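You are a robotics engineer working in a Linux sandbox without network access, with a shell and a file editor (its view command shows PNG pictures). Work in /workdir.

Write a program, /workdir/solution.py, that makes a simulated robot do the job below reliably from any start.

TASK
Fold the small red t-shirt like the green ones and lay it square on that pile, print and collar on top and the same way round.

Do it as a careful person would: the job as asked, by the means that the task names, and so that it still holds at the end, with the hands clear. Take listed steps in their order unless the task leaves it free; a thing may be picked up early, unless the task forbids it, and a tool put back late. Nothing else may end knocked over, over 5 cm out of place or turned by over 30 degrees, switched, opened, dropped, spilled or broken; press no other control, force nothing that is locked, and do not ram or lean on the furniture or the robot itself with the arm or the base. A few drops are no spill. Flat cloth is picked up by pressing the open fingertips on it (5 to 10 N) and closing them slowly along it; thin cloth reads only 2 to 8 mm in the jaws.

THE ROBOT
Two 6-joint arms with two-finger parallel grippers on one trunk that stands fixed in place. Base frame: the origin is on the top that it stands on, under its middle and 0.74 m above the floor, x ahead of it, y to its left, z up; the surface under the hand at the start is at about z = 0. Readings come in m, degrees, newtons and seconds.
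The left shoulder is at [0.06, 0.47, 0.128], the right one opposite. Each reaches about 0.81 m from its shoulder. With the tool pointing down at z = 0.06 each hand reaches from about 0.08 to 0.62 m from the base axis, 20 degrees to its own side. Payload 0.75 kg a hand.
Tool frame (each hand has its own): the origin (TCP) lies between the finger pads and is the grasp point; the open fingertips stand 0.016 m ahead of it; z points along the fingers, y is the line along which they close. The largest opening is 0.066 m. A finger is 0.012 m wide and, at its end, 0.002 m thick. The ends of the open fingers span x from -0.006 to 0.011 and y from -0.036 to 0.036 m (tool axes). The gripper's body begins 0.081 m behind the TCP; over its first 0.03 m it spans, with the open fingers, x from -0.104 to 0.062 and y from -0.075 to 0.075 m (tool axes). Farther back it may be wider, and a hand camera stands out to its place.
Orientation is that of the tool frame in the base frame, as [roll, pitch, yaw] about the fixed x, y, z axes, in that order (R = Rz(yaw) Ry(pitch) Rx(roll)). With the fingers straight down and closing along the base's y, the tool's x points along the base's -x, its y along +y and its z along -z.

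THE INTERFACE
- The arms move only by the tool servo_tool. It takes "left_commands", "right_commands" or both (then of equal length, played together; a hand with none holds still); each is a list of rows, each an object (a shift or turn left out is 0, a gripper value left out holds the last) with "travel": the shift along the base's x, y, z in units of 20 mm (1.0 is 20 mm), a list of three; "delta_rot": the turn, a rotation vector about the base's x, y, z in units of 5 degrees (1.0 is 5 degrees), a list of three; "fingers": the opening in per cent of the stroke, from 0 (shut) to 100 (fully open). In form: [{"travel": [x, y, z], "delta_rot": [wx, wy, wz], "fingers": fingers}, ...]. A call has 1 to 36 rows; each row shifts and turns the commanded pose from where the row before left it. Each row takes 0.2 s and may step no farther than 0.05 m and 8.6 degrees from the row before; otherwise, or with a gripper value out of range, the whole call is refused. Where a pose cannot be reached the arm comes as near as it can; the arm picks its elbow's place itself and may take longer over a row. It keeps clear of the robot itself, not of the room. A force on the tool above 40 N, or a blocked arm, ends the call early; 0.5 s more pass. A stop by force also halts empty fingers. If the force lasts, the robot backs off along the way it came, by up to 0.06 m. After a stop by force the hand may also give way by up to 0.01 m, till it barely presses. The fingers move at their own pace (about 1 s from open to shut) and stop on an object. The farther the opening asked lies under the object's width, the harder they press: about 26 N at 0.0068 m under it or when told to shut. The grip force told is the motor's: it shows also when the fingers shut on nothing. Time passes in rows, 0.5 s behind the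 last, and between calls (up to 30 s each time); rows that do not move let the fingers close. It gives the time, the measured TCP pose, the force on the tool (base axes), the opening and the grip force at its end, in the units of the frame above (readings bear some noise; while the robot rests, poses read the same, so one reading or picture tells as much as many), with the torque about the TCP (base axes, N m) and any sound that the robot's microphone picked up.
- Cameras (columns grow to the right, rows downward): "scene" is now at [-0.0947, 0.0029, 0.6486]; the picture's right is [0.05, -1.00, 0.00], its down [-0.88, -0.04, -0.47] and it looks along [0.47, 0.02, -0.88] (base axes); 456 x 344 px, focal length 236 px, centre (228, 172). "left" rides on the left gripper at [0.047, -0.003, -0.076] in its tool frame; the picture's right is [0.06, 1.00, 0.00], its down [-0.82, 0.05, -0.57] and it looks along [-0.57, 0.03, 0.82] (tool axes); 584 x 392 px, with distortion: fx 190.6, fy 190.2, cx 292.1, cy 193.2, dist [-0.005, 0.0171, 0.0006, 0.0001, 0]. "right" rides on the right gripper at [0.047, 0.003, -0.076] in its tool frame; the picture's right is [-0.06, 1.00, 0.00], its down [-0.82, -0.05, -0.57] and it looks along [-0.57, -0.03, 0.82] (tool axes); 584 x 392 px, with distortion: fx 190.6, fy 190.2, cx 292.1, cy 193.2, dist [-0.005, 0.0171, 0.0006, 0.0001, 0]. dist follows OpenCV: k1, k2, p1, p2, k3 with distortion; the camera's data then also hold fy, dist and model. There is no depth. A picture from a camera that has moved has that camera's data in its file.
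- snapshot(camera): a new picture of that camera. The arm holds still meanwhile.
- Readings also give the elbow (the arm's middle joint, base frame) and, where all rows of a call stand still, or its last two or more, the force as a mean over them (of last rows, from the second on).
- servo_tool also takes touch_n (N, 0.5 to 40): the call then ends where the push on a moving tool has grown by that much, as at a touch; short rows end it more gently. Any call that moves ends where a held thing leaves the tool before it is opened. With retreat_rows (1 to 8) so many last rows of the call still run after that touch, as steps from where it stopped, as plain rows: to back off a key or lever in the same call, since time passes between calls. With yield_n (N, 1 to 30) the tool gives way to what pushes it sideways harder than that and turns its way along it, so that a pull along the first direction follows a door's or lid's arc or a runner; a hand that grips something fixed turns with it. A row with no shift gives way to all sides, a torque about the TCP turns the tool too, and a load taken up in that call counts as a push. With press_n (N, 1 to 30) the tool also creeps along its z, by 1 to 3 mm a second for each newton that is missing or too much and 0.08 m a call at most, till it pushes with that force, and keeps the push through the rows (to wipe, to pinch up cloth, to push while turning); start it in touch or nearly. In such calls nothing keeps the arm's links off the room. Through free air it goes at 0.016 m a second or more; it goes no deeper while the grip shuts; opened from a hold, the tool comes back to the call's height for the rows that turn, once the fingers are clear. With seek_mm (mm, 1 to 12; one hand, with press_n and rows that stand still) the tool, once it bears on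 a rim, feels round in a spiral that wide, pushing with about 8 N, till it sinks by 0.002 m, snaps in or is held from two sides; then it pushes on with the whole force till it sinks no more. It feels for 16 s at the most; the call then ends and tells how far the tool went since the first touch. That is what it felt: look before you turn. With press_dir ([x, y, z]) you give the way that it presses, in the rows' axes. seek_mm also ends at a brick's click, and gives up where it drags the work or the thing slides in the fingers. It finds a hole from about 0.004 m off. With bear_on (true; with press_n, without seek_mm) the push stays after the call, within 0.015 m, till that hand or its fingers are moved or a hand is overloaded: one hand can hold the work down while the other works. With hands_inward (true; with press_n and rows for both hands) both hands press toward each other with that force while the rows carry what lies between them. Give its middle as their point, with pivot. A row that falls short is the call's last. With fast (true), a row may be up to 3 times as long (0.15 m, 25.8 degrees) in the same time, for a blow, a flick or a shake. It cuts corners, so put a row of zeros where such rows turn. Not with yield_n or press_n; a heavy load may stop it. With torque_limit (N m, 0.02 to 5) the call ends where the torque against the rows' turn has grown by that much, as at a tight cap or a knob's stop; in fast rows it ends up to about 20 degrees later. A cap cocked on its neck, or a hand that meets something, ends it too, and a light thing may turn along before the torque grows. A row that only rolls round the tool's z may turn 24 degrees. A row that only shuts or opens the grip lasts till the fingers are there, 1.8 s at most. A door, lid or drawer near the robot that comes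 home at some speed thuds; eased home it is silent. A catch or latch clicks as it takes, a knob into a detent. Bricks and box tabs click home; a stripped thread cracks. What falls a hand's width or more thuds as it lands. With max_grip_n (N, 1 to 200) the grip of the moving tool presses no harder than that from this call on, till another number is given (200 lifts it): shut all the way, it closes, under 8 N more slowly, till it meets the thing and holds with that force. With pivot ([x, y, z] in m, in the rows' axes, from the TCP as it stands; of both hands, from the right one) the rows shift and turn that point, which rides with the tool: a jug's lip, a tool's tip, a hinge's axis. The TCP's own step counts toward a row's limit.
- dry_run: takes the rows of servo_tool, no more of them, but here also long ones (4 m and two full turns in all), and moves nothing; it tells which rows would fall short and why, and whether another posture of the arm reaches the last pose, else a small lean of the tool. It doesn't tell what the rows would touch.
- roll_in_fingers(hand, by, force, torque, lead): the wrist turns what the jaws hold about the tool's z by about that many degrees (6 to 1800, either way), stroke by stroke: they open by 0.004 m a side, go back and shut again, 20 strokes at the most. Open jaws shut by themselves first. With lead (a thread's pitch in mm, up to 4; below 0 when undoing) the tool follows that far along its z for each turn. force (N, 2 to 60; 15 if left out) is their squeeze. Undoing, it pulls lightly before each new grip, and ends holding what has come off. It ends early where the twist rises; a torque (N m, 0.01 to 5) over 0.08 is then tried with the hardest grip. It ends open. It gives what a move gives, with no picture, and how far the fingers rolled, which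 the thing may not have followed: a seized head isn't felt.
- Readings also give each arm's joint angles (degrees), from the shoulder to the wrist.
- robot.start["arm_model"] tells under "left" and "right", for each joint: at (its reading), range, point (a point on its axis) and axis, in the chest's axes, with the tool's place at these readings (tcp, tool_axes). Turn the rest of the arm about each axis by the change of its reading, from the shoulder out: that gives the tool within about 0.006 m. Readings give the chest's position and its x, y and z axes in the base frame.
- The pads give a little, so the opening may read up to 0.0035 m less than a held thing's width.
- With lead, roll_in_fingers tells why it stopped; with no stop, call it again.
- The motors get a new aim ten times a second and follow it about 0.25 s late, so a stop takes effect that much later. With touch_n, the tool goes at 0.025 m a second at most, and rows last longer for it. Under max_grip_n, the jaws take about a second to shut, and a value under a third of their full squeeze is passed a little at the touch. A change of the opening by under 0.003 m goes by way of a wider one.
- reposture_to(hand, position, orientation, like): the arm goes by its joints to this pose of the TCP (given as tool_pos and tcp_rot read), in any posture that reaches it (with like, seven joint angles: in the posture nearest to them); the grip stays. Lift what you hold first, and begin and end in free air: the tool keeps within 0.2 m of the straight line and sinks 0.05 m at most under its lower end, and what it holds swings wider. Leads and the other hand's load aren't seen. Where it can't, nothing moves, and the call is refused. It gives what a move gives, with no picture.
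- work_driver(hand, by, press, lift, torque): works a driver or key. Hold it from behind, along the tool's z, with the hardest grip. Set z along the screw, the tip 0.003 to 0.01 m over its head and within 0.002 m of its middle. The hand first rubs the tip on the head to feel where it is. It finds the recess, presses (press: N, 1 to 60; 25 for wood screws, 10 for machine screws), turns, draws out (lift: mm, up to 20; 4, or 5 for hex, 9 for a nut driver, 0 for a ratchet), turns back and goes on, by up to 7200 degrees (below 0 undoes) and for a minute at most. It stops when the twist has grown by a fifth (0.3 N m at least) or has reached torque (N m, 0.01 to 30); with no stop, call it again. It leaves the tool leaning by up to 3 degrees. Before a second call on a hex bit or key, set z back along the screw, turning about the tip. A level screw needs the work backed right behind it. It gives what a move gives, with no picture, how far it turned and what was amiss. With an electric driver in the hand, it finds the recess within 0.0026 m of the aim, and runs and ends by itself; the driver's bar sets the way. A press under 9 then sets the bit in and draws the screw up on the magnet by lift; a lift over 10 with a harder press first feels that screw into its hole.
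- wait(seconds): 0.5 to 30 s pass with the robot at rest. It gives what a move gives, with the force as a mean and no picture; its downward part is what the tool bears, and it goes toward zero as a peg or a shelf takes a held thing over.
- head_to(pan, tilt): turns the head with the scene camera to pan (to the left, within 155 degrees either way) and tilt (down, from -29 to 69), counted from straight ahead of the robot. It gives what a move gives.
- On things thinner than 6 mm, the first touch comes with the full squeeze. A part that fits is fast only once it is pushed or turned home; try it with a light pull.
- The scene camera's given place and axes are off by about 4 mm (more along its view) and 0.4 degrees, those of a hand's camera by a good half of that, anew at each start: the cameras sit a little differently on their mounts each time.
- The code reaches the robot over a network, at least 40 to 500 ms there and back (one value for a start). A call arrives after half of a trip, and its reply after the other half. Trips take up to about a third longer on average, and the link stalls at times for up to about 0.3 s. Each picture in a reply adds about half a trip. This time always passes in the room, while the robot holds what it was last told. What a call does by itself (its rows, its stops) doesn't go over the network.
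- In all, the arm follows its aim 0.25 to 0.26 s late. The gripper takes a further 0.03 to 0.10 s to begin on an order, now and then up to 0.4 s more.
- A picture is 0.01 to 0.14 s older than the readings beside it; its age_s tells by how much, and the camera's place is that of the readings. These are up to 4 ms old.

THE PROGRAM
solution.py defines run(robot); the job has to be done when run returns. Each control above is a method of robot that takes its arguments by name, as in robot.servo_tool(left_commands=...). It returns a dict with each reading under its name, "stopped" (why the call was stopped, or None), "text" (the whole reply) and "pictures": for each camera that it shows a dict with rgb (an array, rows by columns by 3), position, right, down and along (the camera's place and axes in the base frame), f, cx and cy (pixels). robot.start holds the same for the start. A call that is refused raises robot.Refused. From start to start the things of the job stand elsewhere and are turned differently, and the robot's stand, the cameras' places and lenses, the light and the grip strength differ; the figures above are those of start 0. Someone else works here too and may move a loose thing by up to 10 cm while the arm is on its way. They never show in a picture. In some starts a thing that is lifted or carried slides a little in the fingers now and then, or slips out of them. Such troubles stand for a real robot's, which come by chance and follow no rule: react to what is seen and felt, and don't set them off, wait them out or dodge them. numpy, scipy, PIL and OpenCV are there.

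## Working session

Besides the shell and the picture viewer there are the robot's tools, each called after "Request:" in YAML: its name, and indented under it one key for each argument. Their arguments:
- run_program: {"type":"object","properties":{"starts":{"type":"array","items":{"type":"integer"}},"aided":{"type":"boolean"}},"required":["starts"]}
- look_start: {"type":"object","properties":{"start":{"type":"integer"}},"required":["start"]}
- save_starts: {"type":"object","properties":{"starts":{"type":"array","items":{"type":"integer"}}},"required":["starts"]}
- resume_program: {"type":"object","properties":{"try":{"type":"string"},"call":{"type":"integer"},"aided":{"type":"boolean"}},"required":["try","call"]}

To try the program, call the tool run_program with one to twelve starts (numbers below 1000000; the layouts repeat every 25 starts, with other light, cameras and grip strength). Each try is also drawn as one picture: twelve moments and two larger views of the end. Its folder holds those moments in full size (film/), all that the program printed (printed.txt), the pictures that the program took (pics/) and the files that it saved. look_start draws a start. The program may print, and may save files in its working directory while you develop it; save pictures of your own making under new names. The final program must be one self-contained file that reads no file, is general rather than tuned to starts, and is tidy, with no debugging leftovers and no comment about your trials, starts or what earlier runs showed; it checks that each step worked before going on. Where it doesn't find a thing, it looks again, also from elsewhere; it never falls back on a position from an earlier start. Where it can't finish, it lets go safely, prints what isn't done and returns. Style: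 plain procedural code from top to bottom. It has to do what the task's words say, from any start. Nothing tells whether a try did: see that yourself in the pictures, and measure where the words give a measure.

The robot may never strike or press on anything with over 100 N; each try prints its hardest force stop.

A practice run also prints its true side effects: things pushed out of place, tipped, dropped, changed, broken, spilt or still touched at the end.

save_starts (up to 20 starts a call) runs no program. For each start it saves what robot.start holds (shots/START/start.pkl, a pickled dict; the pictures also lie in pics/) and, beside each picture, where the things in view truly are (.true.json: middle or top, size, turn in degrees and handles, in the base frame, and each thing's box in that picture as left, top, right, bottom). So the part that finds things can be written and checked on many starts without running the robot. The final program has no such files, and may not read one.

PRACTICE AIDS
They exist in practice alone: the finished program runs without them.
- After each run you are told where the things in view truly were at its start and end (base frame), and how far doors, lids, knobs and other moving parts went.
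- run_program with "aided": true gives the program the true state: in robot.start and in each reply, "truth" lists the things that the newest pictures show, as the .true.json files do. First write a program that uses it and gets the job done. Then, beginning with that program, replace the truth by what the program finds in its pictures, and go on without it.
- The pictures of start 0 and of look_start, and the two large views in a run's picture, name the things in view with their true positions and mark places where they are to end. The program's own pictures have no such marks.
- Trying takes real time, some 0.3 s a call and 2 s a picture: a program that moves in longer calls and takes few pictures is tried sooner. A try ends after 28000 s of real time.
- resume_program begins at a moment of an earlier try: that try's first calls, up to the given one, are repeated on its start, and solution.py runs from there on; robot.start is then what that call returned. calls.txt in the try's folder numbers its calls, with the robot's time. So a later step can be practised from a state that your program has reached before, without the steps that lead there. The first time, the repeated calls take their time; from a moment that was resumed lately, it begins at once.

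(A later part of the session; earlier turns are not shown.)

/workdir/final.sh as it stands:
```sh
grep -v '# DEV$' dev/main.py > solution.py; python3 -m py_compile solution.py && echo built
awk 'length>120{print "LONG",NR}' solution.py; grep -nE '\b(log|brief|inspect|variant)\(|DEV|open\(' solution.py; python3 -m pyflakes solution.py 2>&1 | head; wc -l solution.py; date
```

```bash
cd /workdir && ls -d runs/*045* | head -20; for s in 362 372; do d=$(ls -d runs/*045*$s* | head -1); echo $d; cat $d/printed.txt | tail -3; grep -E "PINCH|HELD|tow|off|gap|mid|pack|pile |end|strays" $d/log.txt | tail -50; done; python3 uv.py 4 045
```

```text
runs/045_start362
runs/045_start364
runs/045_start365
runs/045_start366
runs/045_start367
runs/045_start368
runs/045_start370
runs/045_start371
runs/045_start372
runs/045_start373
runs/045_start382
runs/045_start383
runs/045_start362
The shirt lies folded on the pile.
shirt strays 0.0
shirt strays 0.0
PINCH [4.8, 3.5] of [47, 38] 0
shirt strays 0.0
shirt strays 0.0
PINCH [4.6, 2.3] of [47, 38] 0
shirt strays 0.0
shirt strays 0.0
PINCH [3.5, 5.1] of [46, 46] 0.7
pile strays 0
shirt strays 0.0
pile strays 0
shirt strays 0.0
pile strays 0
shirt strays 0.0
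pile strays 0
shirt strays 0.0
pile strays 0
shirt strays 0.0
PINCH [7.4] of [39] 0
pile strays 0
mid 0.004 0
mid 0.006 -0.008
mid 0.001 -0.021
mid -0.004 -0.023
gap 0.036 -0.001 3.5
gap 0.014 -0.003 -1.4
pile strays 0
off [-0.     0.002  0.011] 0.002
runs/045_start372
The shirt lies folded on the pile.
shirt strays 0.0
shirt strays 0.0
PINCH [2.2, 2.2] of [50, 38] 0
shirt strays 0.0
shirt strays 0.0
PINCH [2.2, 2.0] of [47, 38] 0
shirt strays 0.0
shirt strays 0.0
PINCH [1.8, 2.2] of [47, 46] 0.9
pile strays 0
shirt strays 0.0
pile strays 0
shirt strays 0.0
PINCH [6.4] of [44] 0
pile strays 0
mid 0.006 0
mid -0.0 -0.013
mid -0.003 -0.012
mid -0.006 -0.007
gap 0.022 -0.002 2.2
gap 0.009 -0.003 -1.5
pile strays 0
off [0.002 0.003 0.024] 0.005
045_start362 along 1 across -1 ang -0.6 | L 226/212 W 183/178 The shirt lies folded on the pile.
045_start364 along 3 across 5 ang 1.5 | L 205/208 W 200/175 The shirt lies folded on the pile.
045_start365 along 0 across 0 ang -0.4 | L 212/208 W 186/175 The shirt lies folded on the pile.
045_start366 along -2 across -2 ang -3.7 | L 218/208 W 182/173 The shirt lies folded on the pile.
045_start367 along 4 across 5 ang -0.4 | L 218/204 W 189/177 The shirt lies folded on the pile.
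045_start368 along 0 across 2 ang 0.8 | L 220/216 W 195/178 The shirt lies folded on the pile.
045_start370 along 0 across 4 ang -0.4 | L 217/215 W 186/178 The shirt lies folded on the pile.
045_start371 along -2 across 0 ang -1.7 | L 213/210 W 181/175 The shirt lies folded on the pile.
045_start372 along -2 across -2 ang -1.4 | L 217/211 W 194/178 The shirt lies folded on the pile.
045_start373 along 7 across 4 ang 0.2 | L 229/211 W 181/177 The shirt lies folded on the pile.
045_start382 along -4 across -4 ang -0.8 | L 223/211 W 207/178 The shirt lies folded on the pile.
045_start383 along -3 across -3 ang -2.7 | L 215/212 W 186/176 The shirt lies folded on the pile.
```

View /workdir/pics/m.png

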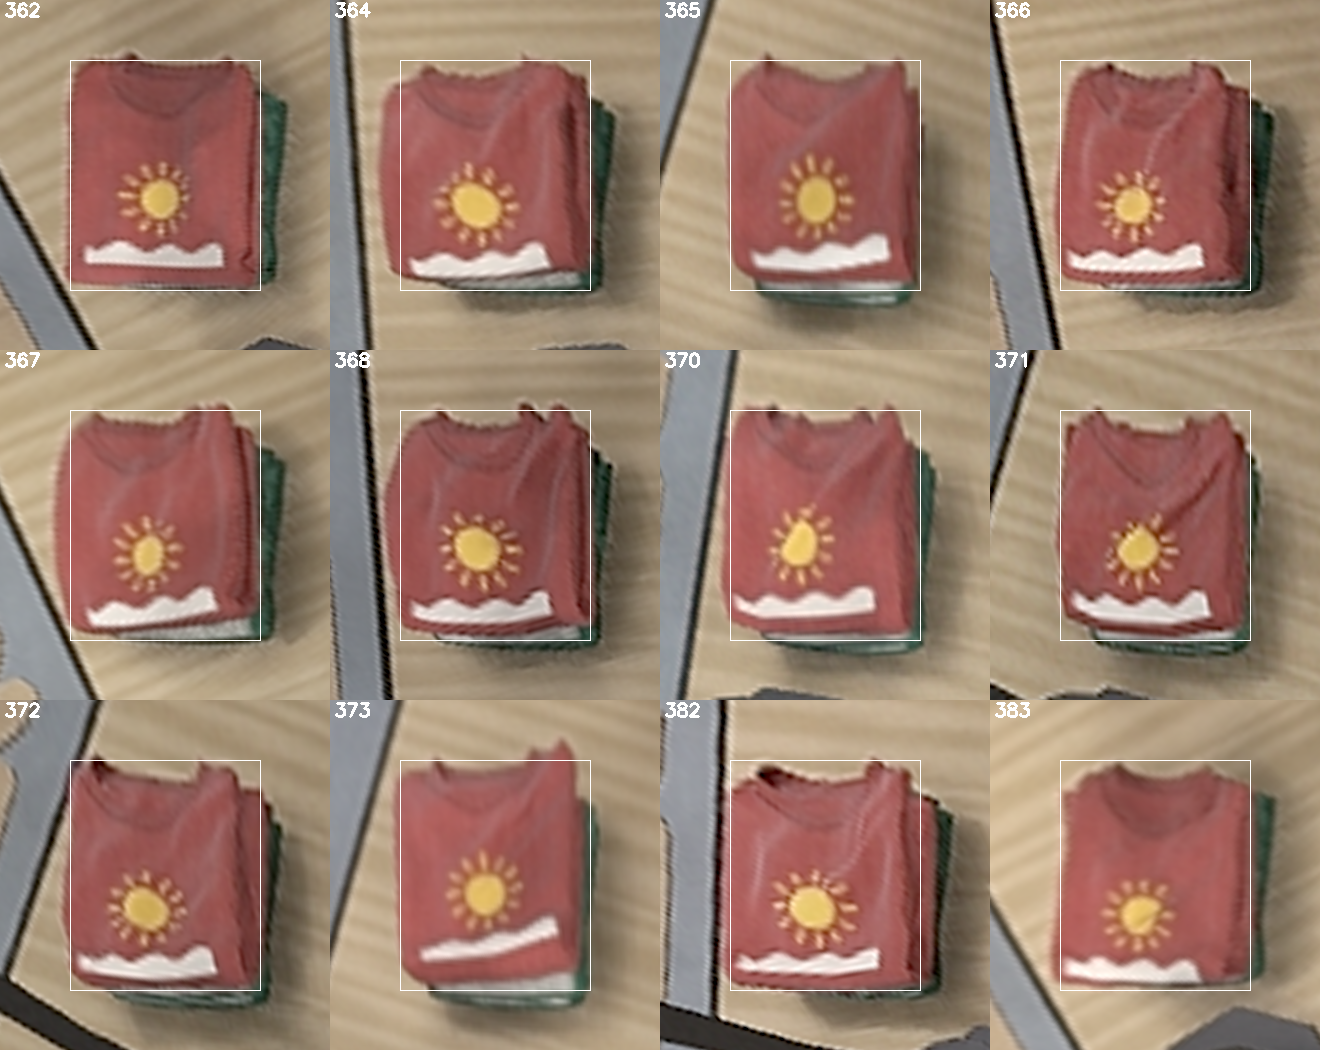

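```bash
cd /workdir && grep -vE "strays|hand_error|track" runs/045_start362/log.txt | cut -c1-220 | tail -40
```

```text
#145 servo_tool t=238.4 real=1826 | l n=4 tip [389 182  16] lag [ 0  3 -1] F [0.3, -1.0, 1.6] w 40.0
#146 servo_tool t=239.3 real=1833 | l n=1 tip [390 181  10] lag [ 0  2 -2] F [0.1, -1.2, 2.5] w 40.0
#147 servo_tool t=240.1 real=1840 | l n=1 tip [389 182   6] lag [-1  3 -2] F [1.4, -0.4, 2.6] w 40.0
#148 servo_tool t=241.0 real=1845 | l n=1 tip [389 181   4] lag [0 2 0] F [-0.9, 1.7, 8.0] w 40.3
#149 servo_tool t=248.7 real=1911 | l n=10 tip [393 178   5] lag [ 3 -1  5] F [0.0, 0.9, 9.7] w 7.4
PINCH [7.4] of [39] 0
#150 snapshot t=None real=1914 scene
#151 servo_tool t=251.1 real=1933 | l n=7 tip [399 275  97] lag [ -3   1 -11] F [4.1, -3.1, -0.5] w 6.4
#152 servo_tool t=252.4 real=1943 | l n=3 tip [376 330  99] lag [ 0  1 -9] F [4.8, -1.8, -0.1] w 6.4
#153 snapshot t=None real=1945 scene
mid 0.004 0
#154 servo_tool t=253.8 real=1958 | l n=2 tip [363 374 101] lag [-1  1 -8] F [4.2, -1.0, 0.0] w 6.4
#155 snapshot t=None real=1961 scene
mid 0.006 -0.008
#156 servo_tool t=255.3 real=1975 | l n=2 tip [355 421 102] lag [-2  1 -7] F [3.9, -0.4, 0.6] w 6.4
#157 snapshot t=None real=1977 scene
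mid 0.001 -0.021
#158 servo_tool t=256.7 real=1992 | l n=2 tip [339 461  89] lag [-2  0 -4] F [3.4, 1.1, -0.2] w 6.4
#159 snapshot t=None real=1996 scene
mid -0.004 -0.023
#160 servo_tool t=258.2 real=2012 | l n=2 tip [305 487  72] lag [ 0 -2 -3] F [3.5, 0.0, -0.7] w 6.4
#161 snapshot t=None real=2015 scene
gap 0.036 -0.001 3.5
#162 servo_tool t=259.7 real=2032 | l n=2 tip [290 510  60] lag [-1  0 -4] F [3.4, 0.1, 0.2] w 6.4
#163 snapshot t=None real=2034 scene
gap 0.014 -0.003 -1.4
#164 servo_tool t=260.9 real=2046 | l n=1 tip [288 524  58] lag [ 0  0 -1] F [-0.2, -0.3, 1.8] w 6.4
#165 servo_tool t=263.0 real=2063 | l n=7 tip [280 532 113] lag [-5 -3 -8] F [0.8, -0.4, -2.1] w 35.4
#166 servo_tool t=265.5 real=2066 | l n=9 tip [378 421 295] lag [-2  1 -5] F [-3.4, 1.1, -2.0] w 35.4 | r n=9 tip [ 381 -420  295] lag [ 1  0 -5] F [0.5, 0.4, -0.2] w 30.4
#167 reposture_to t=266.4 real=2067 | l n=0 tip [378 421 296] lag [-2  1 -4] F [-3.3, 0.6, -1.0] w 35.4
#168 reposture_to t=267.2 real=2068 | r n=0 tip [ 381 -420  295] lag [ 1  0 -5] F [-0.1, 0.4, 0.3] w 30.4
#169 snapshot t=None real=2069 scene
END [0.344 0.409] ang -29.3 {'length': 0.227, 'width': 0.183, 'base': 0.042}
off [-0.     0.002  0.011] 0.002
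#170 servo_tool t=269.9 real=2072 | l n=8 tip [340 413 294] lag [ 5 -1 -6] F [4.2, -0.9, 1.7] w 66.0
#171 snapshot t=None real=2073 left
#172 servo_tool t=272.7 real=2075 | l n=9 tip [378 419 295] lag [-2 -1 -5] F [-3.4, 0.3, -1.6] w 66.0 | r n=9 tip [ 381 -420  295] lag [ 1  0 -5] F [0.0, 0.3, -0.3] w 30.4
#173 reposture_to t=273.6 real=2076 | l n=0 tip [379 419 295] lag [-1 -1 -5] F [-3.2, 0.0, -1.1] w 66.0
#174 reposture_to t=274.4 real=2077 | r n=0 tip [ 381 -420  295] lag [ 1  0 -5] F [-0.3, -0.6, 0.0] w 30.4
print -0.059
```

```bash
cd /workdir && grep -E "^(PACK|PILE|along|SLID)" runs/045_start362/log.txt | cut -c1-220 | tail -30; grep -vE "strays|hand_error|track" runs/045_start362/log.txt | cut -c1-150 | sed -n '/^#93 /,/^#143 /p' | grep -v reposture
```

```text
PILE [0.343 0.411] ang -28.6 {'length': 0.212, 'width': 0.179}
SLID
SLID
SLID
along -179
PACK [0.529 0.008] ang 5.9 {'length': 0.222, 'width': 0.186, 'base': 0.0}
PILE [0.343 0.411] ang -28.4 {'length': 0.213, 'width': 0.179}
SLID
along -28
PACK [0.479 0.079] ang 1.9 {'length': 0.221, 'width': 0.184, 'base': 0.0}
PILE [0.343 0.411] ang -28.5 {'length': 0.213, 'width': 0.179}
SLID
along -28
PACK [0.479 0.082] ang -5.0 {'length': 0.222, 'width': 0.183, 'base': 0.0}
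PILE [0.343 0.411] ang -28.4 {'length': 0.213, 'width': 0.179}
SLID
along -28
PACK [0.478 0.084] ang -8.9 {'length': 0.221, 'width': 0.182, 'base': 0.0}
PILE [0.343 0.411] ang -28.4 {'length': 0.213, 'width': 0.179}
SLID
along -28
PACK [0.477 0.086] ang -12.2 {'length': 0.221, 'width': 0.182, 'base': 0.0}
PILE [0.344 0.411] ang -28.6 {'length': 0.213, 'width': 0.179}
#93 snapshot t=None real=1460 scene
STRIP [0.533 0.007] ang -173.9 {'length': 0.231, 'width': 0.187}
#94 snapshot t=None real=1461 scene
#95 snapshot t=None real=1462 scene
#96 snapshot t=None real=1463 scene
#97 snapshot t=None real=1464 scene
PACK [0.529 0.008] ang 5.9 {'length': 0.222, 'width': 0.186, 'base': 0.0}
PILE [0.343 0.411] ang -28.4 {'length': 0.213, 'width': 0.179}
#98 servo_tool t=172.0 real=1472 | l n=18 tip [527  11  35] lag [-2  3 -6] F [0.0, 0.1, 1.0] w 66.0
#99 snapshot t=None real=1475 scene
#100 servo_tool t=173.6 real=1497 | l n=3 tip [530   9  17] lag [1 1 2] F [-0.3, -0.7, 9.1] w 65.8
#101 servo_tool t=176.5 real=1561 | l n=11 tip [471  87   8] lag [-1 -4 -8] F [5.3, -6.6, 7.0] w 66.0
SLID
#102 servo_tool t=177.8 real=1584 | l n=3 tip [467  95  44] lag [ -5   4 -31] F [1.0, -1.5, -2.0] w 66.0
along -28
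#103 servo_tool t=182.0 real=1591 | l n=18 tip [382 420 284] lag [  2   0 -16] F [0.9, -1.2, -2.1] w 66.0 | r n=18 tip [ 382 -420  293] lag [ 2  0 -7]
#106 snapshot t=None real=1595 scene
#107 snapshot t=None real=1596 scene
#108 snapshot t=None real=1598 scene
PACK [0.479 0.079] ang 1.9 {'length': 0.221, 'width': 0.184, 'base': 0.0}
PILE [0.343 0.411] ang -28.5 {'length': 0.213, 'width': 0.179}
#109 servo_tool t=189.2 real=1602 | l n=18 tip [477  80  36] lag [-2  1 -5] F [0.9, 0.0, 0.7] w 66.0
#110 snapshot t=None real=1603 scene
#111 servo_tool t=190.8 real=1617 | l n=3 tip [479  79   9] lag [0 0 1] F [-0.2, -0.4, 7.5] w 66.0
#112 servo_tool t=192.9 real=1668 | l n=7 tip [468  88   8] lag [-3 -3  0] F [0.7, -2.1, 9.1] w 65.8
SLID
#113 servo_tool t=194.2 real=1689 | l n=3 tip [467  95  44] lag [ -4   4 -24] F [0.4, -0.3, -2.4] w 66.0
along -28
#114 servo_tool t=198.4 real=1693 | l n=18 tip [384 420 291] lag [ 4  0 -9] F [0.0, 0.8, -0.8] w 66.0 | r n=18 tip [ 381 -420  294] lag [ 1  0 -6] F [
#117 snapshot t=None real=1697 scene
#118 snapshot t=None real=1698 scene
#119 snapshot t=None real=1699 scene
PACK [0.479 0.082] ang -5.0 {'length': 0.222, 'width': 0.183, 'base': 0.0}
PILE [0.343 0.411] ang -28.4 {'length': 0.213, 'width': 0.179}
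#120 servo_tool t=205.6 real=1705 | l n=18 tip [479  83  38] lag [-1  2 -3] F [-0.6, 1.1, 1.1] w 66.0
#121 snapshot t=None real=1706 scene
#122 servo_tool t=207.2 real=1715 | l n=3 tip [481  82   8] lag [1 1 0] F [1.8, -1.6, 12.8] w 66.0
#123 servo_tool t=209.0 real=1741 | l n=6 tip [471  89   8] lag [ 0 -3  0] F [3.4, -3.6, 10.1] w 65.8
SLID
#124 servo_tool t=210.3 real=1754 | l n=3 tip [468  94  43] lag [ -3   3 -25] F [0.6, -1.4, -1.7] w 66.0
along -28
#125 servo_tool t=214.6 real=1757 | l n=18 tip [383 418 290] lag [  3  -2 -10] F [0.9, 0.1, -1.3] w 66.0 | r n=18 tip [ 381 -420  294] lag [ 1  0 -6] 
#128 snapshot t=None real=1760 scene
#129 snapshot t=None real=1761 scene
#130 snapshot t=None real=1762 scene
PACK [0.478 0.084] ang -8.9 {'length': 0.221, 'width': 0.182, 'base': 0.0}
PILE [0.343 0.411] ang -28.4 {'length': 0.213, 'width': 0.179}
#131 servo_tool t=221.8 real=1766 | l n=18 tip [476  84  36] lag [-2  1 -5] F [2.0, -0.4, 1.7] w 66.0
#132 snapshot t=None real=1767 scene
#133 servo_tool t=223.4 real=1774 | l n=3 tip [478  83   9] lag [ 0 -1  1] F [0.1, -1.1, 7.7] w 66.0
#134 servo_tool t=225.0 real=1797 | l n=5 tip [471  88   8] lag [-1 -3  0] F [3.6, -3.5, 9.7] w 65.8
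SLID
#135 servo_tool t=226.5 real=1809 | l n=3 tip [467  93  47] lag [ -5   2 -21] F [1.6, 0.0, -2.4] w 66.0
along -28
#136 servo_tool t=230.8 real=1812 | l n=18 tip [381 418 292] lag [ 1 -2 -8] F [0.8, -0.4, -2.5] w 66.0 | r n=18 tip [ 381 -420  295] lag [ 1  0 -5] F 
#139 snapshot t=None real=1815 scene
#140 snapshot t=None real=1816 scene
#141 snapshot t=None real=1816 scene
PACK [0.477 0.086] ang -12.2 {'length': 0.221, 'width': 0.182, 'base': 0.0}
PILE [0.344 0.411] ang -28.6 {'length': 0.213, 'width': 0.179}
#142 servo_tool t=236.3 real=1820 | l n=10 tip [395 190  47] lag [-1  2 -1] F [0.5, -0.6, 2.2] w 40.0
#143 snapshot t=None real=1821 scene
```

```bash
cd /workdir && sh final.sh && cp solution.py dev/final_046.py
```

```text
built
python3.13: No module named pyflakes
950 solution.py
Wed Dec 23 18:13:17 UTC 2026
```

Request:
run_program:
  starts: [1012,1013,1014,1015,1016,1017,1018,1019,1020,1021,1022,1023]
  aided: false

```text
start 1012: the program ran to its end; ended at 245 s after 148 calls; force stops 0; side effects: none; picture: runs/046_start1012/film.png
truly, at the start (base frame, m): small red t-shirt middle [0.378, 0.023, 0.002], its own corners (two of the hem, then the upper outer ends) [[0.166, -0.168, 0.002], [0.13, 0.163, 0.002], [0.464, 0.286, 0.002], [0.52, -0.216, 0.003]], the middle of its top edge [0.58, 0.045, 0.002], 100% lying open; folded green t-shirt middle [0.335, 0.409, 0.031], turned -117.0 degrees; folded green t-shirt middle [0.344, 0.413, 0.01], turned -120.0 degrees; blue work shorts middle [0.325, -0.528, 0.027], its own corners (two of the hem, then the upper outer ends) [[0.363, -0.485, 0.002], [0.236, -0.49, 0.001], [0.295, -0.488, 0.013], [0.325, -0.439, 0.001]], the middle of its top edge [0.184, -0.504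, 0.034], 24% lying open
truly, at the end (base frame, m): small red t-shirt middle [0.326, 0.411, 0.053], its own corners (two of the hem, then the upper outer ends) [[0.405, 0.42, 0.051], [0.382, 0.371, 0.053], [0.398, 0.435, 0.051], [0.324, 0.347, 0.056]], the middle of its top edge [0.433, 0.347, 0.041], 29% lying open; folded green t-shirt middle [0.333, 0.413, 0.031], turned -116.0 degrees; folded green t-shirt middle [0.343, 0.413, 0.01], turned -120.0 degrees; blue work shorts middle [0.325, -0.528, 0.027], its own corners (two of the hem, then the upper outer ends) [[0.363, -0.485, 0.002], [0.236, -0.49, 0.001], [0.295, -0.488, 0.013], [0.325, -0.439, 0.001]], the middle of its top edge [0.184, -0.504, 0.034], 24% lying open; brown sample box right back ear middle [0.352, 0.679, 0.002], turned to 0.0 degrees (shut 90.0, open 0.0); brown sample box right lid wing middle [0.449, 0.689, 0.002], turned to 0.0 degrees (shut 90.0, open 0.0); brown sample box right side middle [0.253, 0.679, 0.002], turned to 0.0 degrees (shut 90.0, open 0.0)
truly, parts that move: brown sample box right back ear turns from 90 (shut) to 0 (open) degrees: 0 at the start, 0 to 0 on the way, 0 at the end; brown sample box right lid wing turns from 90 (shut) to 0 (open) degrees: 0 at the start, 0 to 0 on the way, 0 at the end; brown sample box right side turns from 90 (shut) to 0 (open) degrees: 0 at the start, 0 to 0 on the way, 0 at the end; brown sample box right front ear turns from 90 (shut) to 0 (open) degrees: -0 at the start, -0 to -0 on the way, -0 at the end; brown sample box back wall turns from 90 (shut) to 0 (open) degrees: -0 at the start, -0 to -0 on the way, -0 at the end; brown sample box lid turns from 90 (shut) to 0 (open) degrees: 0 at the start, 0 to 0 on the way, 0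 at the end; brown sample box lid flap turns from 90 (shut) to 0 (open) degrees: 0 at the start, 0 to 0 on the way, 0 at the end; brown sample box front wall turns from 90 (shut) to 0 (open) degrees: -0 at the start, -0 to -0 on the way, -0 at the end
The shirt lies folded on the pile.

start 1013: the program ran to its end; ended at 190 s after 136 calls; force stops 0; side effects: none; picture: runs/046_start1013/film.png
truly, at the start (base frame, m): small red t-shirt middle [0.419, -0.028, 0.002], its own corners (two of the hem, then the upper outer ends) [[0.178, -0.18, 0.002], [0.198, 0.152, 0.002], [0.549, 0.216, 0.003], [0.518, -0.287, 0.003]], the middle of its top edge [0.622, -0.041, 0.002], 100% lying open; folded green t-shirt middle [0.347, 0.397, 0.031], turned -76.0 degrees; folded green t-shirt middle [0.357, 0.41, 0.01], turned -79.0 degrees
truly, at the end (base frame, m): small red t-shirt middle [0.339, 0.394, 0.053], its own corners (two of the hem, then the upper outer ends) [[0.401, 0.448, 0.05], [0.424, 0.394, 0.047], [0.365, 0.462, 0.051], [0.392, 0.348, 0.06]], the middle of its top edge [0.46, 0.415, 0.04], 28% lying open; folded green t-shirt middle [0.343, 0.399, 0.031], turned -75.0 degrees; folded green t-shirt middle [0.356, 0.41, 0.01], turned -79.0 degrees; blue work shorts middle [0.325, -0.528, 0.027], its own corners (two of the hem, then the upper outer ends) [[0.363, -0.485, 0.002], [0.236, -0.49, 0.001], [0.296, -0.487, 0.013], [0.325, -0.439, 0.001]], the middle of its top edge [0.184, -0.504, 0.034], 24% lying open; brown sample box right back ear middle [0.351, 0.679, 0.002], turned to 0.0 degrees (shut 90.0, open 0.0); brown sample box right lid wing middle [0.448, 0.69, 0.002], turned to 0.0 degrees (shut 90.0,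 open 0.0); brown sample box right side middle [0.253, 0.679, 0.002], turned to 0.0 degrees (shut 90.0, open 0.0)
truly, parts that move: brown sample box right back ear turns from 90 (shut) to 0 (open) degrees: 0 at the start, 0 to 0 on the way, 0 at the end; brown sample box right lid wing turns from 90 (shut) to 0 (open) degrees: 0 at the start, 0 to 0 on the way, 0 at the end; brown sample box right side turns from 90 (shut) to 0 (open) degrees: 0 at the start, 0 to 0 on the way, 0 at the end; brown sample box right front ear turns from 90 (shut) to 0 (open) degrees: -0 at the start, -0 to -0 on the way, -0 at the end; brown sample box lid turns from 90 (shut) to 0 (open) degrees: 0 at the start, 0 to 0 on the way, 0 at the end; brown sample box back wall turns from 90 (shut) to 0 (open) degrees: -0 at the start, -0 to -0 on the way, -0 at the end; brown sample box lid flap turns from 90 (shut) to 0 (open) degrees: 0 at the start, 0 to 0 on the way, 0 at the end; brown sample box front wall turns from 90 (shut) to 0 (open) degrees: -0 at the start, -0 to -0 on the way, -0 at the end
The shirt lies folded on the pile.

start 1014: the program ran to its end; ended at 184 s after 130 calls; force stops 0; side effects: none; picture: runs/046_start1014/film.png
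truly, at the start (base frame, m): small red t-shirt middle [0.451, 0.051, 0.002], its own corners (two of the hem, then the upper outer ends) [[0.229, -0.128, 0.002], [0.211, 0.205, 0.002], [0.551, 0.31, 0.003], [0.58, -0.194, 0.003]], the middle of its top edge [0.654, 0.063, 0.002], 100% lying open; folded green t-shirt middle [0.328, 0.51, 0.031], turned -94.0 degrees; folded green t-shirt middle [0.338, 0.509, 0.01], turned -96.0 degrees; blue work shorts middle [0.325, -0.428, 0.027], its own corners (two of the hem, then the upper outer ends) [[0.363, -0.385, 0.002], [0.236, -0.39, 0.001], [0.295, -0.388, 0.013], [0.325, -0.339, 0.001]], the middle of its top edge [0.184, -0.404, 0.034], 24% lying open
truly, at the end (base frame, m): small red t-shirt middle [0.314, 0.511, 0.053], its own corners (two of the hem, then the upper outer ends) [[0.401, 0.506, 0.051], [0.396, 0.459, 0.05], [0.359, 0.554, 0.055], [0.346, 0.458, 0.053]], the middle of its top edge [0.422, 0.507, 0.044], 27% lying open; blue work shorts middle [0.325, -0.428, 0.027], its own corners (two of the hem, then the upper outer ends) [[0.363, -0.385, 0.002], [0.236, -0.39, 0.001], [0.295, -0.388, 0.013], [0.325, -0.339, 0.001]], the middle of its top edge [0.184, -0.404, 0.034], 24% lying open; folded green t-shirt middle [0.328, 0.51, 0.031], turned -94.0 degrees; folded green t-shirt middle [0.338, 0.509, 0.01], turned -96.0 degrees
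truly, parts that move: brown sample box right lid wing turns from 90 (shut) to 0 (open) degrees: 0 at the start, 0 to 0 on the way, 0 at the end; brown sample box right back ear turns from 90 (shut) to 0 (open) degrees: 0 at the start, 0 to 0 on the way, 0 at the end; brown sample box right side turns from 90 (shut) to 0 (open) degrees: 0 at the start, 0 to 0 on the way, 0 at the end; brown sample box right front ear turns from 90 (shut) to 0 (open) degrees: -0 at the start, -0 to -0 on the way, -0 at the end; brown sample box back wall turns from 90 (shut) to 0 (open) degrees: -0 at the start, -0 to -0 on the way, -0 at the end; brown sample box lid turns from 90 (shut) to 0 (open) degrees: 0 at the start, 0 to 0 on the way, 0 at the end; brown sample box front wall turns from 90 (shut) to 0 (open) degrees: -0 at the start, -0 to -0 on the way, -0 at the end; brown sample box lid flap turns from 90 (shut) to 0 (open) degrees: 0 at the start, 0 to 0 on the way, 0 at the end
The shirt lies folded on the pile.

start 1015: the program ran to its end; ended at 242 s after 141 calls; force stops 0; side effects: none; picture: runs/046_start1015/film.png
truly, at the start (base frame, m): small red t-shirt middle [0.446, -0.004, 0.002], its own corners (two of the hem, then the upper outer ends) [[0.237, -0.198, 0.002], [0.196, 0.132, 0.002], [0.528, 0.26, 0.003], [0.591, -0.24, 0.003]], the middle of its top edge [0.647, 0.021, 0.002], 100% lying open; folded green t-shirt middle [0.383, 0.4, 0.031], turned -73.0 degrees; folded green t-shirt middle [0.393, 0.411, 0.01], turned -76.0 degrees
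truly, at the end (base frame, m): small red t-shirt middle [0.371, 0.401, 0.054], its own corners (two of the hem, then the upper outer ends) [[0.451, 0.464, 0.056], [0.45, 0.424, 0.056], [0.375, 0.441, 0.049], [0.425, 0.371, 0.057]], the middle of its top edge [0.476, 0.433, 0.045], 27% lying open; folded green t-shirt middle [0.383, 0.4, 0.031], turned -73.0 degrees; folded green t-shirt middle [0.393, 0.411, 0.01], turned -76.0 degrees; blue work shorts middle [0.325, -0.528, 0.027], its own corners (two of the hem, then the upper outer ends) [[0.363, -0.485, 0.002], [0.236, -0.49, 0.001], [0.296, -0.487, 0.013], [0.325, -0.439, 0.001]], the middle of its top edge [0.184, -0.504, 0.034], 24% lying open; brown sample box right back ear middle [0.351, 0.679, 0.002], turned to 0.0 degrees (shut 90.0, open 0.0); brown sample box right lid wing middle [0.448, 0.69, 0.002], turned to 0.0 degrees (shut 90.0, open 0.0); brown sample box right side middle [0.253, 0.679, 0.002], turned to 0.0 degrees (shut 90.0, open 0.0)
truly, parts that move: brown sample box right back ear turns from 90 (shut) to 0 (open) degrees: 0 at the start, 0 to 0 on the way, 0 at the end; brown sample box right lid wing turns from 90 (shut) to 0 (open) degrees: 0 at the start, 0 to 0 on the way, 0 at the end; brown sample box right side turns from 90 (shut) to 0 (open) degrees: 0 at the start, 0 to 0 on the way, 0 at the end; brown sample box lid turns from 90 (shut) to 0 (open) degrees: 0 at the start, 0 to 0 on the way, 0 at the end; brown sample box right front ear turns from 90 (shut) to 0 (open) degrees: -0 at the start, -0 to -0 on the way, -0 at the end; brown sample box lid flap turns from 90 (shut) to 0 (open) degrees: 0 at the start, 0 to 0 on the way, 0 at the end; brown sample box back wall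 turns from 90 (shut) to 0 (open) degrees: -0 at the start, -0 to -0 on the way, -0 at the end; brown sample box front wall turns from 90 (shut) to 0 (open) degrees: -0 at the start, -0 to -0 on the way, -0 at the end
The shirt lies folded on the pile.

start 1016: the program ran to its end; ended at 217 s after 127 calls; force stops 0; side effects: none; picture: runs/046_start1016/film.png
truly, at the start (base frame, m): small red t-shirt middle [0.393, 0.026, 0.002], its own corners (two of the hem, then the upper outer ends) [[0.234, -0.211, 0.002], [0.118, 0.101, 0.002], [0.412, 0.303, 0.003], [0.588, -0.17, 0.003]], the middle of its top edge [0.583, 0.097, 0.002], 100% lying open; folded green t-shirt middle [0.402, 0.47, 0.031], turned -100.0 degrees; folded green t-shirt middle [0.412, 0.468, 0.01], turned -103.0 degrees; blue work shorts middle [0.325, -0.478, 0.027], its own corners (two of the hem, then the upper outer ends) [[0.363, -0.435, 0.002], [0.236, -0.44, 0.001], [0.295, -0.438, 0.013], [0.325, -0.389, 0.001]], the middle of its top edge [0.184, -0.454, 0.034], 24% lying open
truly, at the end (base frame, m): small red t-shirt middle [0.397, 0.476, 0.054], its own corners (two of the hem, then the upper outer ends) [[0.487, 0.479, 0.052], [0.479, 0.428, 0.051], [0.445, 0.523, 0.055], [0.392, 0.48, 0.046]], the middle of its top edge [0.504, 0.454, 0.043], 27% lying open; folded green t-shirt middle [0.401, 0.471, 0.031], turned -100.0 degrees; blue work shorts middle [0.325, -0.478, 0.027], its own corners (two of the hem, then the upper outer ends) [[0.363, -0.435, 0.002], [0.236, -0.44, 0.001], [0.295, -0.438, 0.013], [0.325, -0.389, 0.001]], the middle of its top edge [0.184, -0.454, 0.034], 24% lying open; folded green t-shirt middle [0.412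, 0.468, 0.01], turned -103.0 degrees; brown sample box right back ear middle [0.352, 0.729, 0.002], turned to 0.0 degrees (shut 90.0, open 0.0)
truly, parts that move: brown sample box right back ear turns from 90 (shut) to 0 (open) degrees: 0 at the start, 0 to 0 on the way, 0 at the end; brown sample box right lid wing turns from 90 (shut) to 0 (open) degrees: 0 at the start, 0 to 0 on the way, 0 at the end; brown sample box right side turns from 90 (shut) to 0 (open) degrees: 0 at the start, 0 to 0 on the way, 0 at the end; brown sample box right front ear turns from 90 (shut) to 0 (open) degrees: -0 at the start, -0 to -0 on the way, -0 at the end; brown sample box lid turns from 90 (shut) to 0 (open) degrees: 0 at the start, 0 to 0 on the way, 0 at the end; brown sample box back wall turns from 90 (shut) to 0 (open) degrees: -0 at the start, -0 to -0 on the way, -0 at the end; brown sample box lid flap turns from 90 (shut) to 0 (open) degrees: 0 at the start, 0 to 0 on the way, 0 at the end; brown sample box front wall turns from 90 (shut) to 0 (open) degrees: -0 at the start, -0 to -0 on the way, -0 at the end
The shirt lies folded on the pile.

start 1017: the program ran to its end; ended at 231 s after 136 calls; force stops 0; side effects: none; picture: runs/046_start1017/film.png
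truly, at the start (base frame, m): small red t-shirt middle [0.449, -0.099, 0.002], its own corners (two of the hem, then the upper outer ends) [[0.239, -0.292, 0.002], [0.199, 0.038, 0.002], [0.533, 0.165, 0.003], [0.593, -0.336, 0.003]], the middle of its top edge [0.65, -0.075, 0.002], 100% lying open; folded green t-shirt middle [0.422, 0.372, 0.031], turned -114.0 degrees; folded green t-shirt middle [0.431, 0.376, 0.01], turned -116.0 degrees; blue work shorts middle [0.325, -0.578, 0.027], its own corners (two of the hem, then the upper outer ends) [[0.363, -0.535, 0.002], [0.236, -0.54, 0.001], [0.296, -0.537, 0.013], [0.325, -0.489, 0.001]], the middle of its top edge [0.184, -0.554, 0.034], 24% lying open
truly, at the end (base frame, m): small red t-shirt middle [0.425, 0.383, 0.053], its own corners (two of the hem, then the upper outer ends) [[0.517, 0.373, 0.051], [0.491, 0.322, 0.05], [0.47, 0.413, 0.051], [0.451, 0.335, 0.055]], the middle of its top edge [0.531, 0.343, 0.04], 29% lying open; folded green t-shirt middle [0.415, 0.379, 0.031], turned -111.0 degrees; folded green t-shirt middle [0.43, 0.378, 0.01], turned -116.0 degrees; blue work shorts middle [0.325, -0.578, 0.027], its own corners (two of the hem, then the upper outer ends) [[0.363, -0.535, 0.002], [0.236, -0.54, 0.001], [0.296, -0.537, 0.013], [0.325, -0.489, 0.001]], the middle of its top edge [0.184, -0.554, 0.034], 24% lying open; brown sample box right back ear middle [0.351, 0.629, 0.002], turned to 0.0 degrees (shut 90.0, open 0.0); brown sample box right lid wing middle [0.448, 0.64, 0.002], turned to 0.0 degrees (shut 90.0, open 0.0); brown sample box right side middle [0.253, 0.629, 0.002], turned to 0.0 degrees (shut 90.0, open 0.0); brown sample box right front ear middle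 [0.153, 0.629, 0.002], turned to -0.0 degrees (shut 90.0, open 0.0)
truly, parts that move: brown sample box right lid wing turns from 90 (shut) to 0 (open) degrees: 0 at the start, 0 to 0 on the way, 0 at the end; brown sample box right back ear turns from 90 (shut) to 0 (open) degrees: 0 at the start, 0 to 0 on the way, 0 at the end; brown sample box right side turns from 90 (shut) to 0 (open) degrees: 0 at the start, 0 to 0 on the way, 0 at the end; brown sample box right front ear turns from 90 (shut) to 0 (open) degrees: -0 at the start, -0 to -0 on the way, -0 at the end; brown sample box lid turns from 90 (shut) to 0 (open) degrees: 0 at the start, 0 to 0 on the way, 0 at the end; brown sample box lid flap turns from 90 (shut) to 0 (open) degrees: 0 at the start, 0 to 0 on the way, 0 at the end; brown sample box back wall turns from 90 (shut) to 0 (open) degrees: -0 at the start, -0 to -0 on the way, -0 at the end; brown sample box front wall turns from 90 (shut) to 0 (open) degrees: -0 at the start, -0 to -0 on the way, -0 at the end
The shirt lies folded on the pile.

start 1018: the program ran to its end; ended at 210 s after 129 calls; force stops 0; side effects: none; picture: runs/046_start1018/film.png
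truly, at the start (base frame, m): small red t-shirt middle [0.44, -0.052, 0.002], its own corners (two of the hem, then the upper outer ends) [[0.253, -0.267, 0.002], [0.177, 0.058, 0.002], [0.494, 0.22, 0.003], [0.609, -0.271, 0.003]], the middle of its top edge [0.637, -0.005, 0.002], 100% lying open; folded green t-shirt middle [0.348, 0.438, 0.031], turned -93.0 degrees; folded green t-shirt middle [0.358, 0.437, 0.01], turned -96.0 degrees
truly, at the end (base frame, m): small red t-shirt middle [0.336, 0.444, 0.053], its own corners (two of the hem, then the upper outer ends) [[0.413, 0.443, 0.05], [0.428, 0.383, 0.051], [0.376, 0.466, 0.057], [0.313, 0.427, 0.047]], the middle of its top edge [0.451, 0.451, 0.043], 30% lying open; folded green t-shirt middle [0.348, 0.438, 0.031], turned -93.0 degrees; folded green t-shirt middle [0.358, 0.437, 0.01], turned -96.0 degrees; blue work shorts middle [0.325, -0.528, 0.027], its own corners (two of the hem, then the upper outer ends) [[0.363, -0.485, 0.002], [0.236, -0.49, 0.001], [0.295, -0.488, 0.013], [0.325, -0.439, 0.001]], the middle of its top edge [0.184, -0.504, 0.034], 24% lying open; brown sample box right back ear middle [0.352, 0.679, 0.002], turned to 0.0 degrees (shut 90.0, open 0.0); brown sample box right lid wing middle [0.449, 0.689, 0.002], turned to 0.0 degrees (shut 90.0, open 0.0); brown sample box right side middle [0.253, 0.679, 0.002], turned to 0.0 degrees (shut 90.0, open 0.0)
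truly, parts that move: brown sample box right back ear turns from 90 (shut) to 0 (open) degrees: 0 at the start, 0 to 0 on the way, 0 at the end; brown sample box right lid wing turns from 90 (shut) to 0 (open) degrees: 0 at the start, 0 to 0 on the way, 0 at the end; brown sample box right side turns from 90 (shut) to 0 (open) degrees: 0 at the start, 0 to 0 on the way, 0 at the end; brown sample box right front ear turns from 90 (shut) to 0 (open) degrees: -0 at the start, -0 to -0 on the way, -0 at the end; brown sample box lid turns from 90 (shut) to 0 (open) degrees: 0 at the start, 0 to 0 on the way, 0 at the end; brown sample box back wall turns from 90 (shut) to 0 (open) degrees: -0 at the start, -0 to -0 on the way, -0 at the end; brown sample box lid flap turns from 90 (shut) to 0 (open) degrees: 0 at the start, 0 to 0 on the way, 0 at the end; brown sample box front wall turns from 90 (shut) to 0 (open) degrees: -0 at the start, -0 to -0 on the way, -0 at the end
The shirt lies folded on the pile.

start 1019: the program ran to its end; ended at 209 s after 130 calls; force stops 0; side effects: none; picture: runs/046_start1019/film.png
truly, at the start (base frame, m): small red t-shirt middle [0.384, -0.05, 0.002], its own corners (two of the hem, then the upper outer ends) [[0.207, -0.274, 0.002], [0.116, 0.047, 0.002], [0.426, 0.224, 0.003], [0.563, -0.262, 0.003]], the middle of its top edge [0.579, 0.005, 0.002], 100% lying open; folded green t-shirt middle [0.383, 0.424, 0.031], turned -102.0 degrees; folded green t-shirt middle [0.393, 0.423, 0.01], turned -105.0 degrees
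truly, at the end (base frame, m): small red t-shirt middle [0.369, 0.423, 0.054], its own corners (two of the hem, then the upper outer ends) [[0.46, 0.431, 0.049], [0.436, 0.386, 0.054], [0.43, 0.462, 0.056], [0.368, 0.357, 0.05]], the middle of its top edge [0.484, 0.402, 0.043], 27% lying open; folded green t-shirt middle [0.383, 0.425, 0.031], turned -103.0 degrees; folded green t-shirt middle [0.393, 0.423, 0.01], turned -105.0 degrees; blue work shorts middle [0.325, -0.528, 0.027], its own corners (two of the hem, then the upper outer ends) [[0.363, -0.485, 0.002], [0.236, -0.49, 0.001], [0.296, -0.487, 0.013], [0.325, -0.439, 0.001]], the middle of its top edge [0.184, -0.504, 0.034], 24% lying open; brown sample box right back ear middle [0.351, 0.679, 0.002], turned to 0.0 degrees (shut 90.0, open 0.0); brown sample box right lid wing middle [0.448, 0.69, 0.002], turned to 0.0 degrees (shut 90.0, open 0.0); brown sample box right side middle [0.253, 0.679, 0.002], turned to 0.0 degrees (shut 90.0, open 0.0)
truly, parts that move: brown sample box right lid wing turns from 90 (shut) to 0 (open) degrees: 0 at the start, 0 to 0 on the way, 0 at the end; brown sample box right back ear turns from 90 (shut) to 0 (open) degrees: 0 at the start, 0 to 0 on the way, 0 at the end; brown sample box right side turns from 90 (shut) to 0 (open) degrees: 0 at the start, 0 to 0 on the way, 0 at the end; brown sample box right front ear turns from 90 (shut) to 0 (open) degrees: -0 at the start, -0 to -0 on the way, -0 at the end; brown sample box back wall turns from 90 (shut) to 0 (open) degrees: -0 at the start, -0 to -0 on the way, -0 at the end; brown sample box lid turns from 90 (shut) to 0 (open) degrees: 0 at the start, 0 to 0 on the way, 0 at the end; brown sample box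 lid flap turns from 90 (shut) to 0 (open) degrees: 0 at the start, 0 to 0 on the way, 0 at the end; brown sample box front wall turns from 90 (shut) to 0 (open) degrees: -0 at the start, -0 to -0 on the way, -0 at the end
The shirt lies folded on the pile.

start 1020: the program ran to its end; ended at 194 s after 139 calls; force stops 0; side effects: none; picture: runs/046_start1020/film.png
truly, at the start (base frame, m): small red t-shirt middle [0.448, 0.004, 0.002], its own corners (two of the hem, then the upper outer ends) [[0.247, -0.198, 0.002], [0.192, 0.13, 0.002], [0.52, 0.272, 0.003], [0.598, -0.225, 0.004]], the middle of its top edge [0.648, 0.037, 0.002], 100% lying open; folded green t-shirt middle [0.318, 0.443, 0.031], turned -81.0 degrees; folded green t-shirt middle [0.329, 0.454, 0.01], turned -83.0 degrees; blue work shorts middle [0.325, -0.528, 0.027], its own corners (two of the hem, then the upper outer ends) [[0.363, -0.485, 0.002], [0.236, -0.49, 0.001], [0.296, -0.487, 0.013], [0.325, -0.439, 0.001]], the middle of its top edge [0.184, -0.504, 0.034], 24% lying open
truly, at the end (base frame, m): small red t-shirt middle [0.303, 0.442, 0.054], its own corners (two of the hem, then the upper outer ends) [[0.4, 0.491, 0.049], [0.394, 0.427, 0.051], [0.334, 0.499, 0.055], [0.277, 0.398, 0.051]], the middle of its top edge [0.414, 0.462, 0.044], 27% lying open; folded green t-shirt middle [0.317, 0.443, 0.031], turned -80.0 degrees; folded green t-shirt middle [0.329, 0.454, 0.01], turned -83.0 degrees; blue work shorts middle [0.325, -0.528, 0.027], its own corners (two of the hem, then the upper outer ends) [[0.363, -0.485, 0.002], [0.236, -0.49, 0.001], [0.296, -0.487, 0.013], [0.325, -0.439, 0.001]], the middle of its top edge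 [0.184, -0.504, 0.034], 24% lying open; brown sample box right back ear middle [0.351, 0.679, 0.002], turned to 0.0 degrees (shut 90.0, open 0.0); brown sample box right lid wing middle [0.448, 0.69, 0.002], turned to 0.0 degrees (shut 90.0, open 0.0); brown sample box right side middle [0.253, 0.679, 0.002], turned to 0.0 degrees (shut 90.0, open 0.0)
truly, parts that move: brown sample box right back ear turns from 90 (shut) to 0 (open) degrees: 0 at the start, 0 to 0 on the way, 0 at the end; brown sample box right lid wing turns from 90 (shut) to 0 (open) degrees: 0 at the start, 0 to 0 on the way, 0 at the end; brown sample box right side turns from 90 (shut) to 0 (open) degrees: 0 at the start, 0 to 0 on the way, 0 at the end; brown sample box right front ear turns from 90 (shut) to 0 (open) degrees: -0 at the start, -0 to -0 on the way, -0 at the end; brown sample box lid turns from 90 (shut) to 0 (open) degrees: 0 at the start, 0 to 0 on the way, 0 at the end; brown sample box lid flap turns from 90 (shut) to 0 (open) degrees: 0 at the start, 0 to 0 on the way, 0 at the end; brown sample box back wall turns from 90 (shut) to 0 (open) degrees: -0 at the start, -0 to -0 on the way, -0 at the end; brown sample box front wall turns from 90 (shut) to 0 (open) degrees: -0 at the start, -0 to -0 on the way, -0 at the end
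The shirt lies folded on the pile.

start 1021: the program ran to its end; ended at 223 s after 129 calls; force stops 0; side effects: none; picture: runs/046_start1021/film.png
truly, at the start (base frame, m): small red t-shirt middle [0.388, 0.063, 0.002], its own corners (two of the hem, then the upper outer ends) [[0.147, -0.09, 0.002], [0.167, 0.243, 0.002], [0.518, 0.308, 0.003], [0.488, -0.196, 0.003]], the middle of its top edge [0.591, 0.051, 0.002], 100% lying open; folded green t-shirt middle [0.32, 0.481, 0.031], turned -73.0 degrees; folded green t-shirt middle [0.33, 0.492, 0.01], turned -75.0 degrees; blue work shorts middle [0.325, -0.428, 0.027], its own corners (two of the hem, then the upper outer ends) [[0.363, -0.385, 0.002], [0.236, -0.39, 0.001], [0.295, -0.388, 0.013], [0.325, -0.339, 0.001]], the middle of its top edge [0.184, -0.404, 0.034], 24% lying open
truly, at the end (base frame, m): small red t-shirt middle [0.303, 0.482, 0.055], its own corners (two of the hem, then the upper outer ends) [[0.383, 0.543, 0.052], [0.399, 0.482, 0.056], [0.325, 0.539, 0.052], [0.254, 0.466, 0.058]], the middle of its top edge [0.407, 0.522, 0.043], 27% lying open; blue work shorts middle [0.325, -0.428, 0.027], its own corners (two of the hem, then the upper outer ends) [[0.363, -0.385, 0.002], [0.236, -0.39, 0.001], [0.295, -0.388, 0.013], [0.325, -0.339, 0.001]], the middle of its top edge [0.184, -0.404, 0.034], 24% lying open; folded green t-shirt middle [0.32, 0.481, 0.031], turned -73.0 degrees; folded green t-shirt middle [0.33, 0.492, 0.01], turned -75.0 degrees
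truly, parts that move: brown sample box right lid wing turns from 90 (shut) to 0 (open) degrees: 0 at the start, 0 to 0 on the way, 0 at the end; brown sample box right back ear turns from 90 (shut) to 0 (open) degrees: 0 at the start, 0 to 0 on the way, 0 at the end; brown sample box right side turns from 90 (shut) to 0 (open) degrees: 0 at the start, 0 to 0 on the way, 0 at the end; brown sample box right front ear turns from 90 (shut) to 0 (open) degrees: -0 at the start, -0 to -0 on the way, -0 at the end; brown sample box back wall turns from 90 (shut) to 0 (open) degrees: -0 at the start, -0 to -0 on the way, -0 at the end; brown sample box lid turns from 90 (shut) to 0 (open) degrees: 0 at the start, 0 to 0 on the way, 0 at the end; brown sample box front wall turns from 90 (shut) to 0 (open) degrees: -0 at the start, -0 to -0 on the way, -0 at the end
The shirt lies folded on the pile.

start 1022: the program ran to its end; ended at 197 s after 130 calls; force stops 0; side effects: none; picture: runs/046_start1022/film.png
truly, at the start (base frame, m): small red t-shirt middle [0.416, 0.184, 0.002], its own corners (two of the hem, then the upper outer ends) [[0.205, -0.008, 0.002], [0.167, 0.323, 0.002], [0.502, 0.447, 0.003], [0.558, -0.054, 0.003]], the middle of its top edge [0.618, 0.206, 0.002], 100% lying open; blue work shorts middle [0.325, -0.328, 0.027], its own corners (two of the hem, then the upper outer ends) [[0.363, -0.285, 0.002], [0.236, -0.29, 0.001], [0.295, -0.288, 0.013], [0.325, -0.239, 0.001]], the middle of its top edge [0.184, -0.304, 0.034], 24% lying open; folded green t-shirt middle [0.297, 0.624, 0.031], turned -70.0 degrees; folded green t-shirt middle [0.306, 0.633, 0.01], turned -73.0 degrees
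truly, at the end (base frame, m): small red t-shirt middle [0.285, 0.626, 0.054], its own corners (two of the hem, then the upper outer ends) [[0.373, 0.681, 0.053], [0.383, 0.627, 0.054], [0.297, 0.667, 0.054], [0.285, 0.583, 0.05]], the middle of its top edge [0.382, 0.676, 0.053], 27% lying open; blue work shorts middle [0.325, -0.328, 0.027], its own corners (two of the hem, then the upper outer ends) [[0.363, -0.285, 0.002], [0.236, -0.29, 0.001], [0.295, -0.288, 0.013], [0.325, -0.239, 0.001]], the middle of its top edge [0.184, -0.304, 0.034], 24% lying open; folded green t-shirt middle [0.297, 0.624, 0.031], turned -70.0 degrees; folded green t-shirt middle [0.306, 0.633, 0.01], turned -73.0 degrees
truly, parts that move: brown sample box right lid wing turns from 90 (shut) to 0 (open) degrees: 0 at the start, 0 to 0 on the way, 0 at the end; brown sample box right back ear turns from 90 (shut) to 0 (open) degrees: 0 at the start, 0 to 0 on the way, 0 at the end; brown sample box right side turns from 90 (shut) to 0 (open) degrees: 0 at the start, 0 to 0 on the way, 0 at the end; brown sample box right front ear turns from 90 (shut) to 0 (open) degrees: -0 at the start, -0 to -0 on the way, -0 at the end; brown sample box lid turns from 90 (shut) to 0 (open) degrees: 0 at the start, 0 to 0 on the way, 0 at the end; brown sample box back wall turns from 90 (shut) to 0 (open) degrees: -0 at the start, -0 to -0 on the way, -0 at the end; brown sample box lid flap turns from 90 (shut) to 0 (open) degrees: 0 at the start, 0 to 0 on the way, 0 at the end; brown sample box front wall turns from 90 (shut) to 0 (open) degrees: -0 at the start, -0 to -0 on the way, -0 at the end
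The shirt lies folded on the pile.

start 1023: the program ran to its end; ended at 223 s after 152 calls; force stops 0; side effects: none; picture: runs/046_start1023/film.png
truly, at the start (base frame, m): small red t-shirt middle [0.407, -0.014, 0.002], its own corners (two of the hem, then the upper outer ends) [[0.174, -0.179, 0.002], [0.177, 0.154, 0.002], [0.524, 0.238, 0.003], [0.52, -0.267, 0.003]], the middle of its top edge [0.61, -0.015, 0.002], 100% lying open; folded green t-shirt middle [0.374, 0.42, 0.031], turned -74.0 degrees; folded green t-shirt middle [0.383, 0.432, 0.01], turned -77.0 degrees
truly, at the end (base frame, m): small red t-shirt middle [0.365, 0.419, 0.053], its own corners (two of the hem, then the upper outer ends) [[0.421, 0.469, 0.052], [0.428, 0.416, 0.053], [0.411, 0.436, 0.047], [0.414, 0.381, 0.055]], the middle of its top edge [0.489, 0.453, 0.039], 29% lying open; folded green t-shirt middle [0.37, 0.422, 0.031], turned -72.0 degrees; folded green t-shirt middle [0.383, 0.432, 0.01], turned -77.0 degrees; blue work shorts middle [0.325, -0.528, 0.027], its own corners (two of the hem, then the upper outer ends) [[0.363, -0.485, 0.002], [0.236, -0.49, 0.001], [0.295, -0.488, 0.013], [0.325, -0.439, 0.001]], the middle of its top edge [0.184, -0.504, 0.034], 24% lying open; brown sample box right back ear middle [0.352, 0.679, 0.002], turned to 0.0 degrees (shut 90.0, open 0.0); brown sample box right lid wing middle [0.449, 0.689, 0.002], turned to 0.0 degrees (shut 90.0, open 0.0); brown sample box right side middle [0.253, 0.679, 0.002], turned to 0.0 degrees (shut 90.0, open 0.0)
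truly, parts that move: brown sample box right back ear turns from 90 (shut) to 0 (open) degrees: 0 at the start, 0 to 0 on the way, 0 at the end; brown sample box right lid wing turns from 90 (shut) to 0 (open) degrees: 0 at the start, 0 to 0 on the way, 0 at the end; brown sample box right side turns from 90 (shut) to 0 (open) degrees: 0 at the start, 0 to 0 on the way, 0 at the end; brown sample box lid turns from 90 (shut) to 0 (open) degrees: 0 at the start, 0 to 0 on the way, 0 at the end; brown sample box right front ear turns from 90 (shut) to 0 (open) degrees: -0 at the start, -0 to -0 on the way, -0 at the end; brown sample box back wall turns from 90 (shut) to 0 (open) degrees: -0 at the start, -0 to -0 on the way, -0 at the end; brown sample box lid flap turns from 90 (shut) to 0 (open) degrees: 0 at the start, 0 to 0 on the way, 0 at the end; brown sample box front wall turns from 90 (shut) to 0 (open) degrees: -0 at the start, -0 to -0 on the way, -0 at the end
The shirt lies folded on the pile.
```

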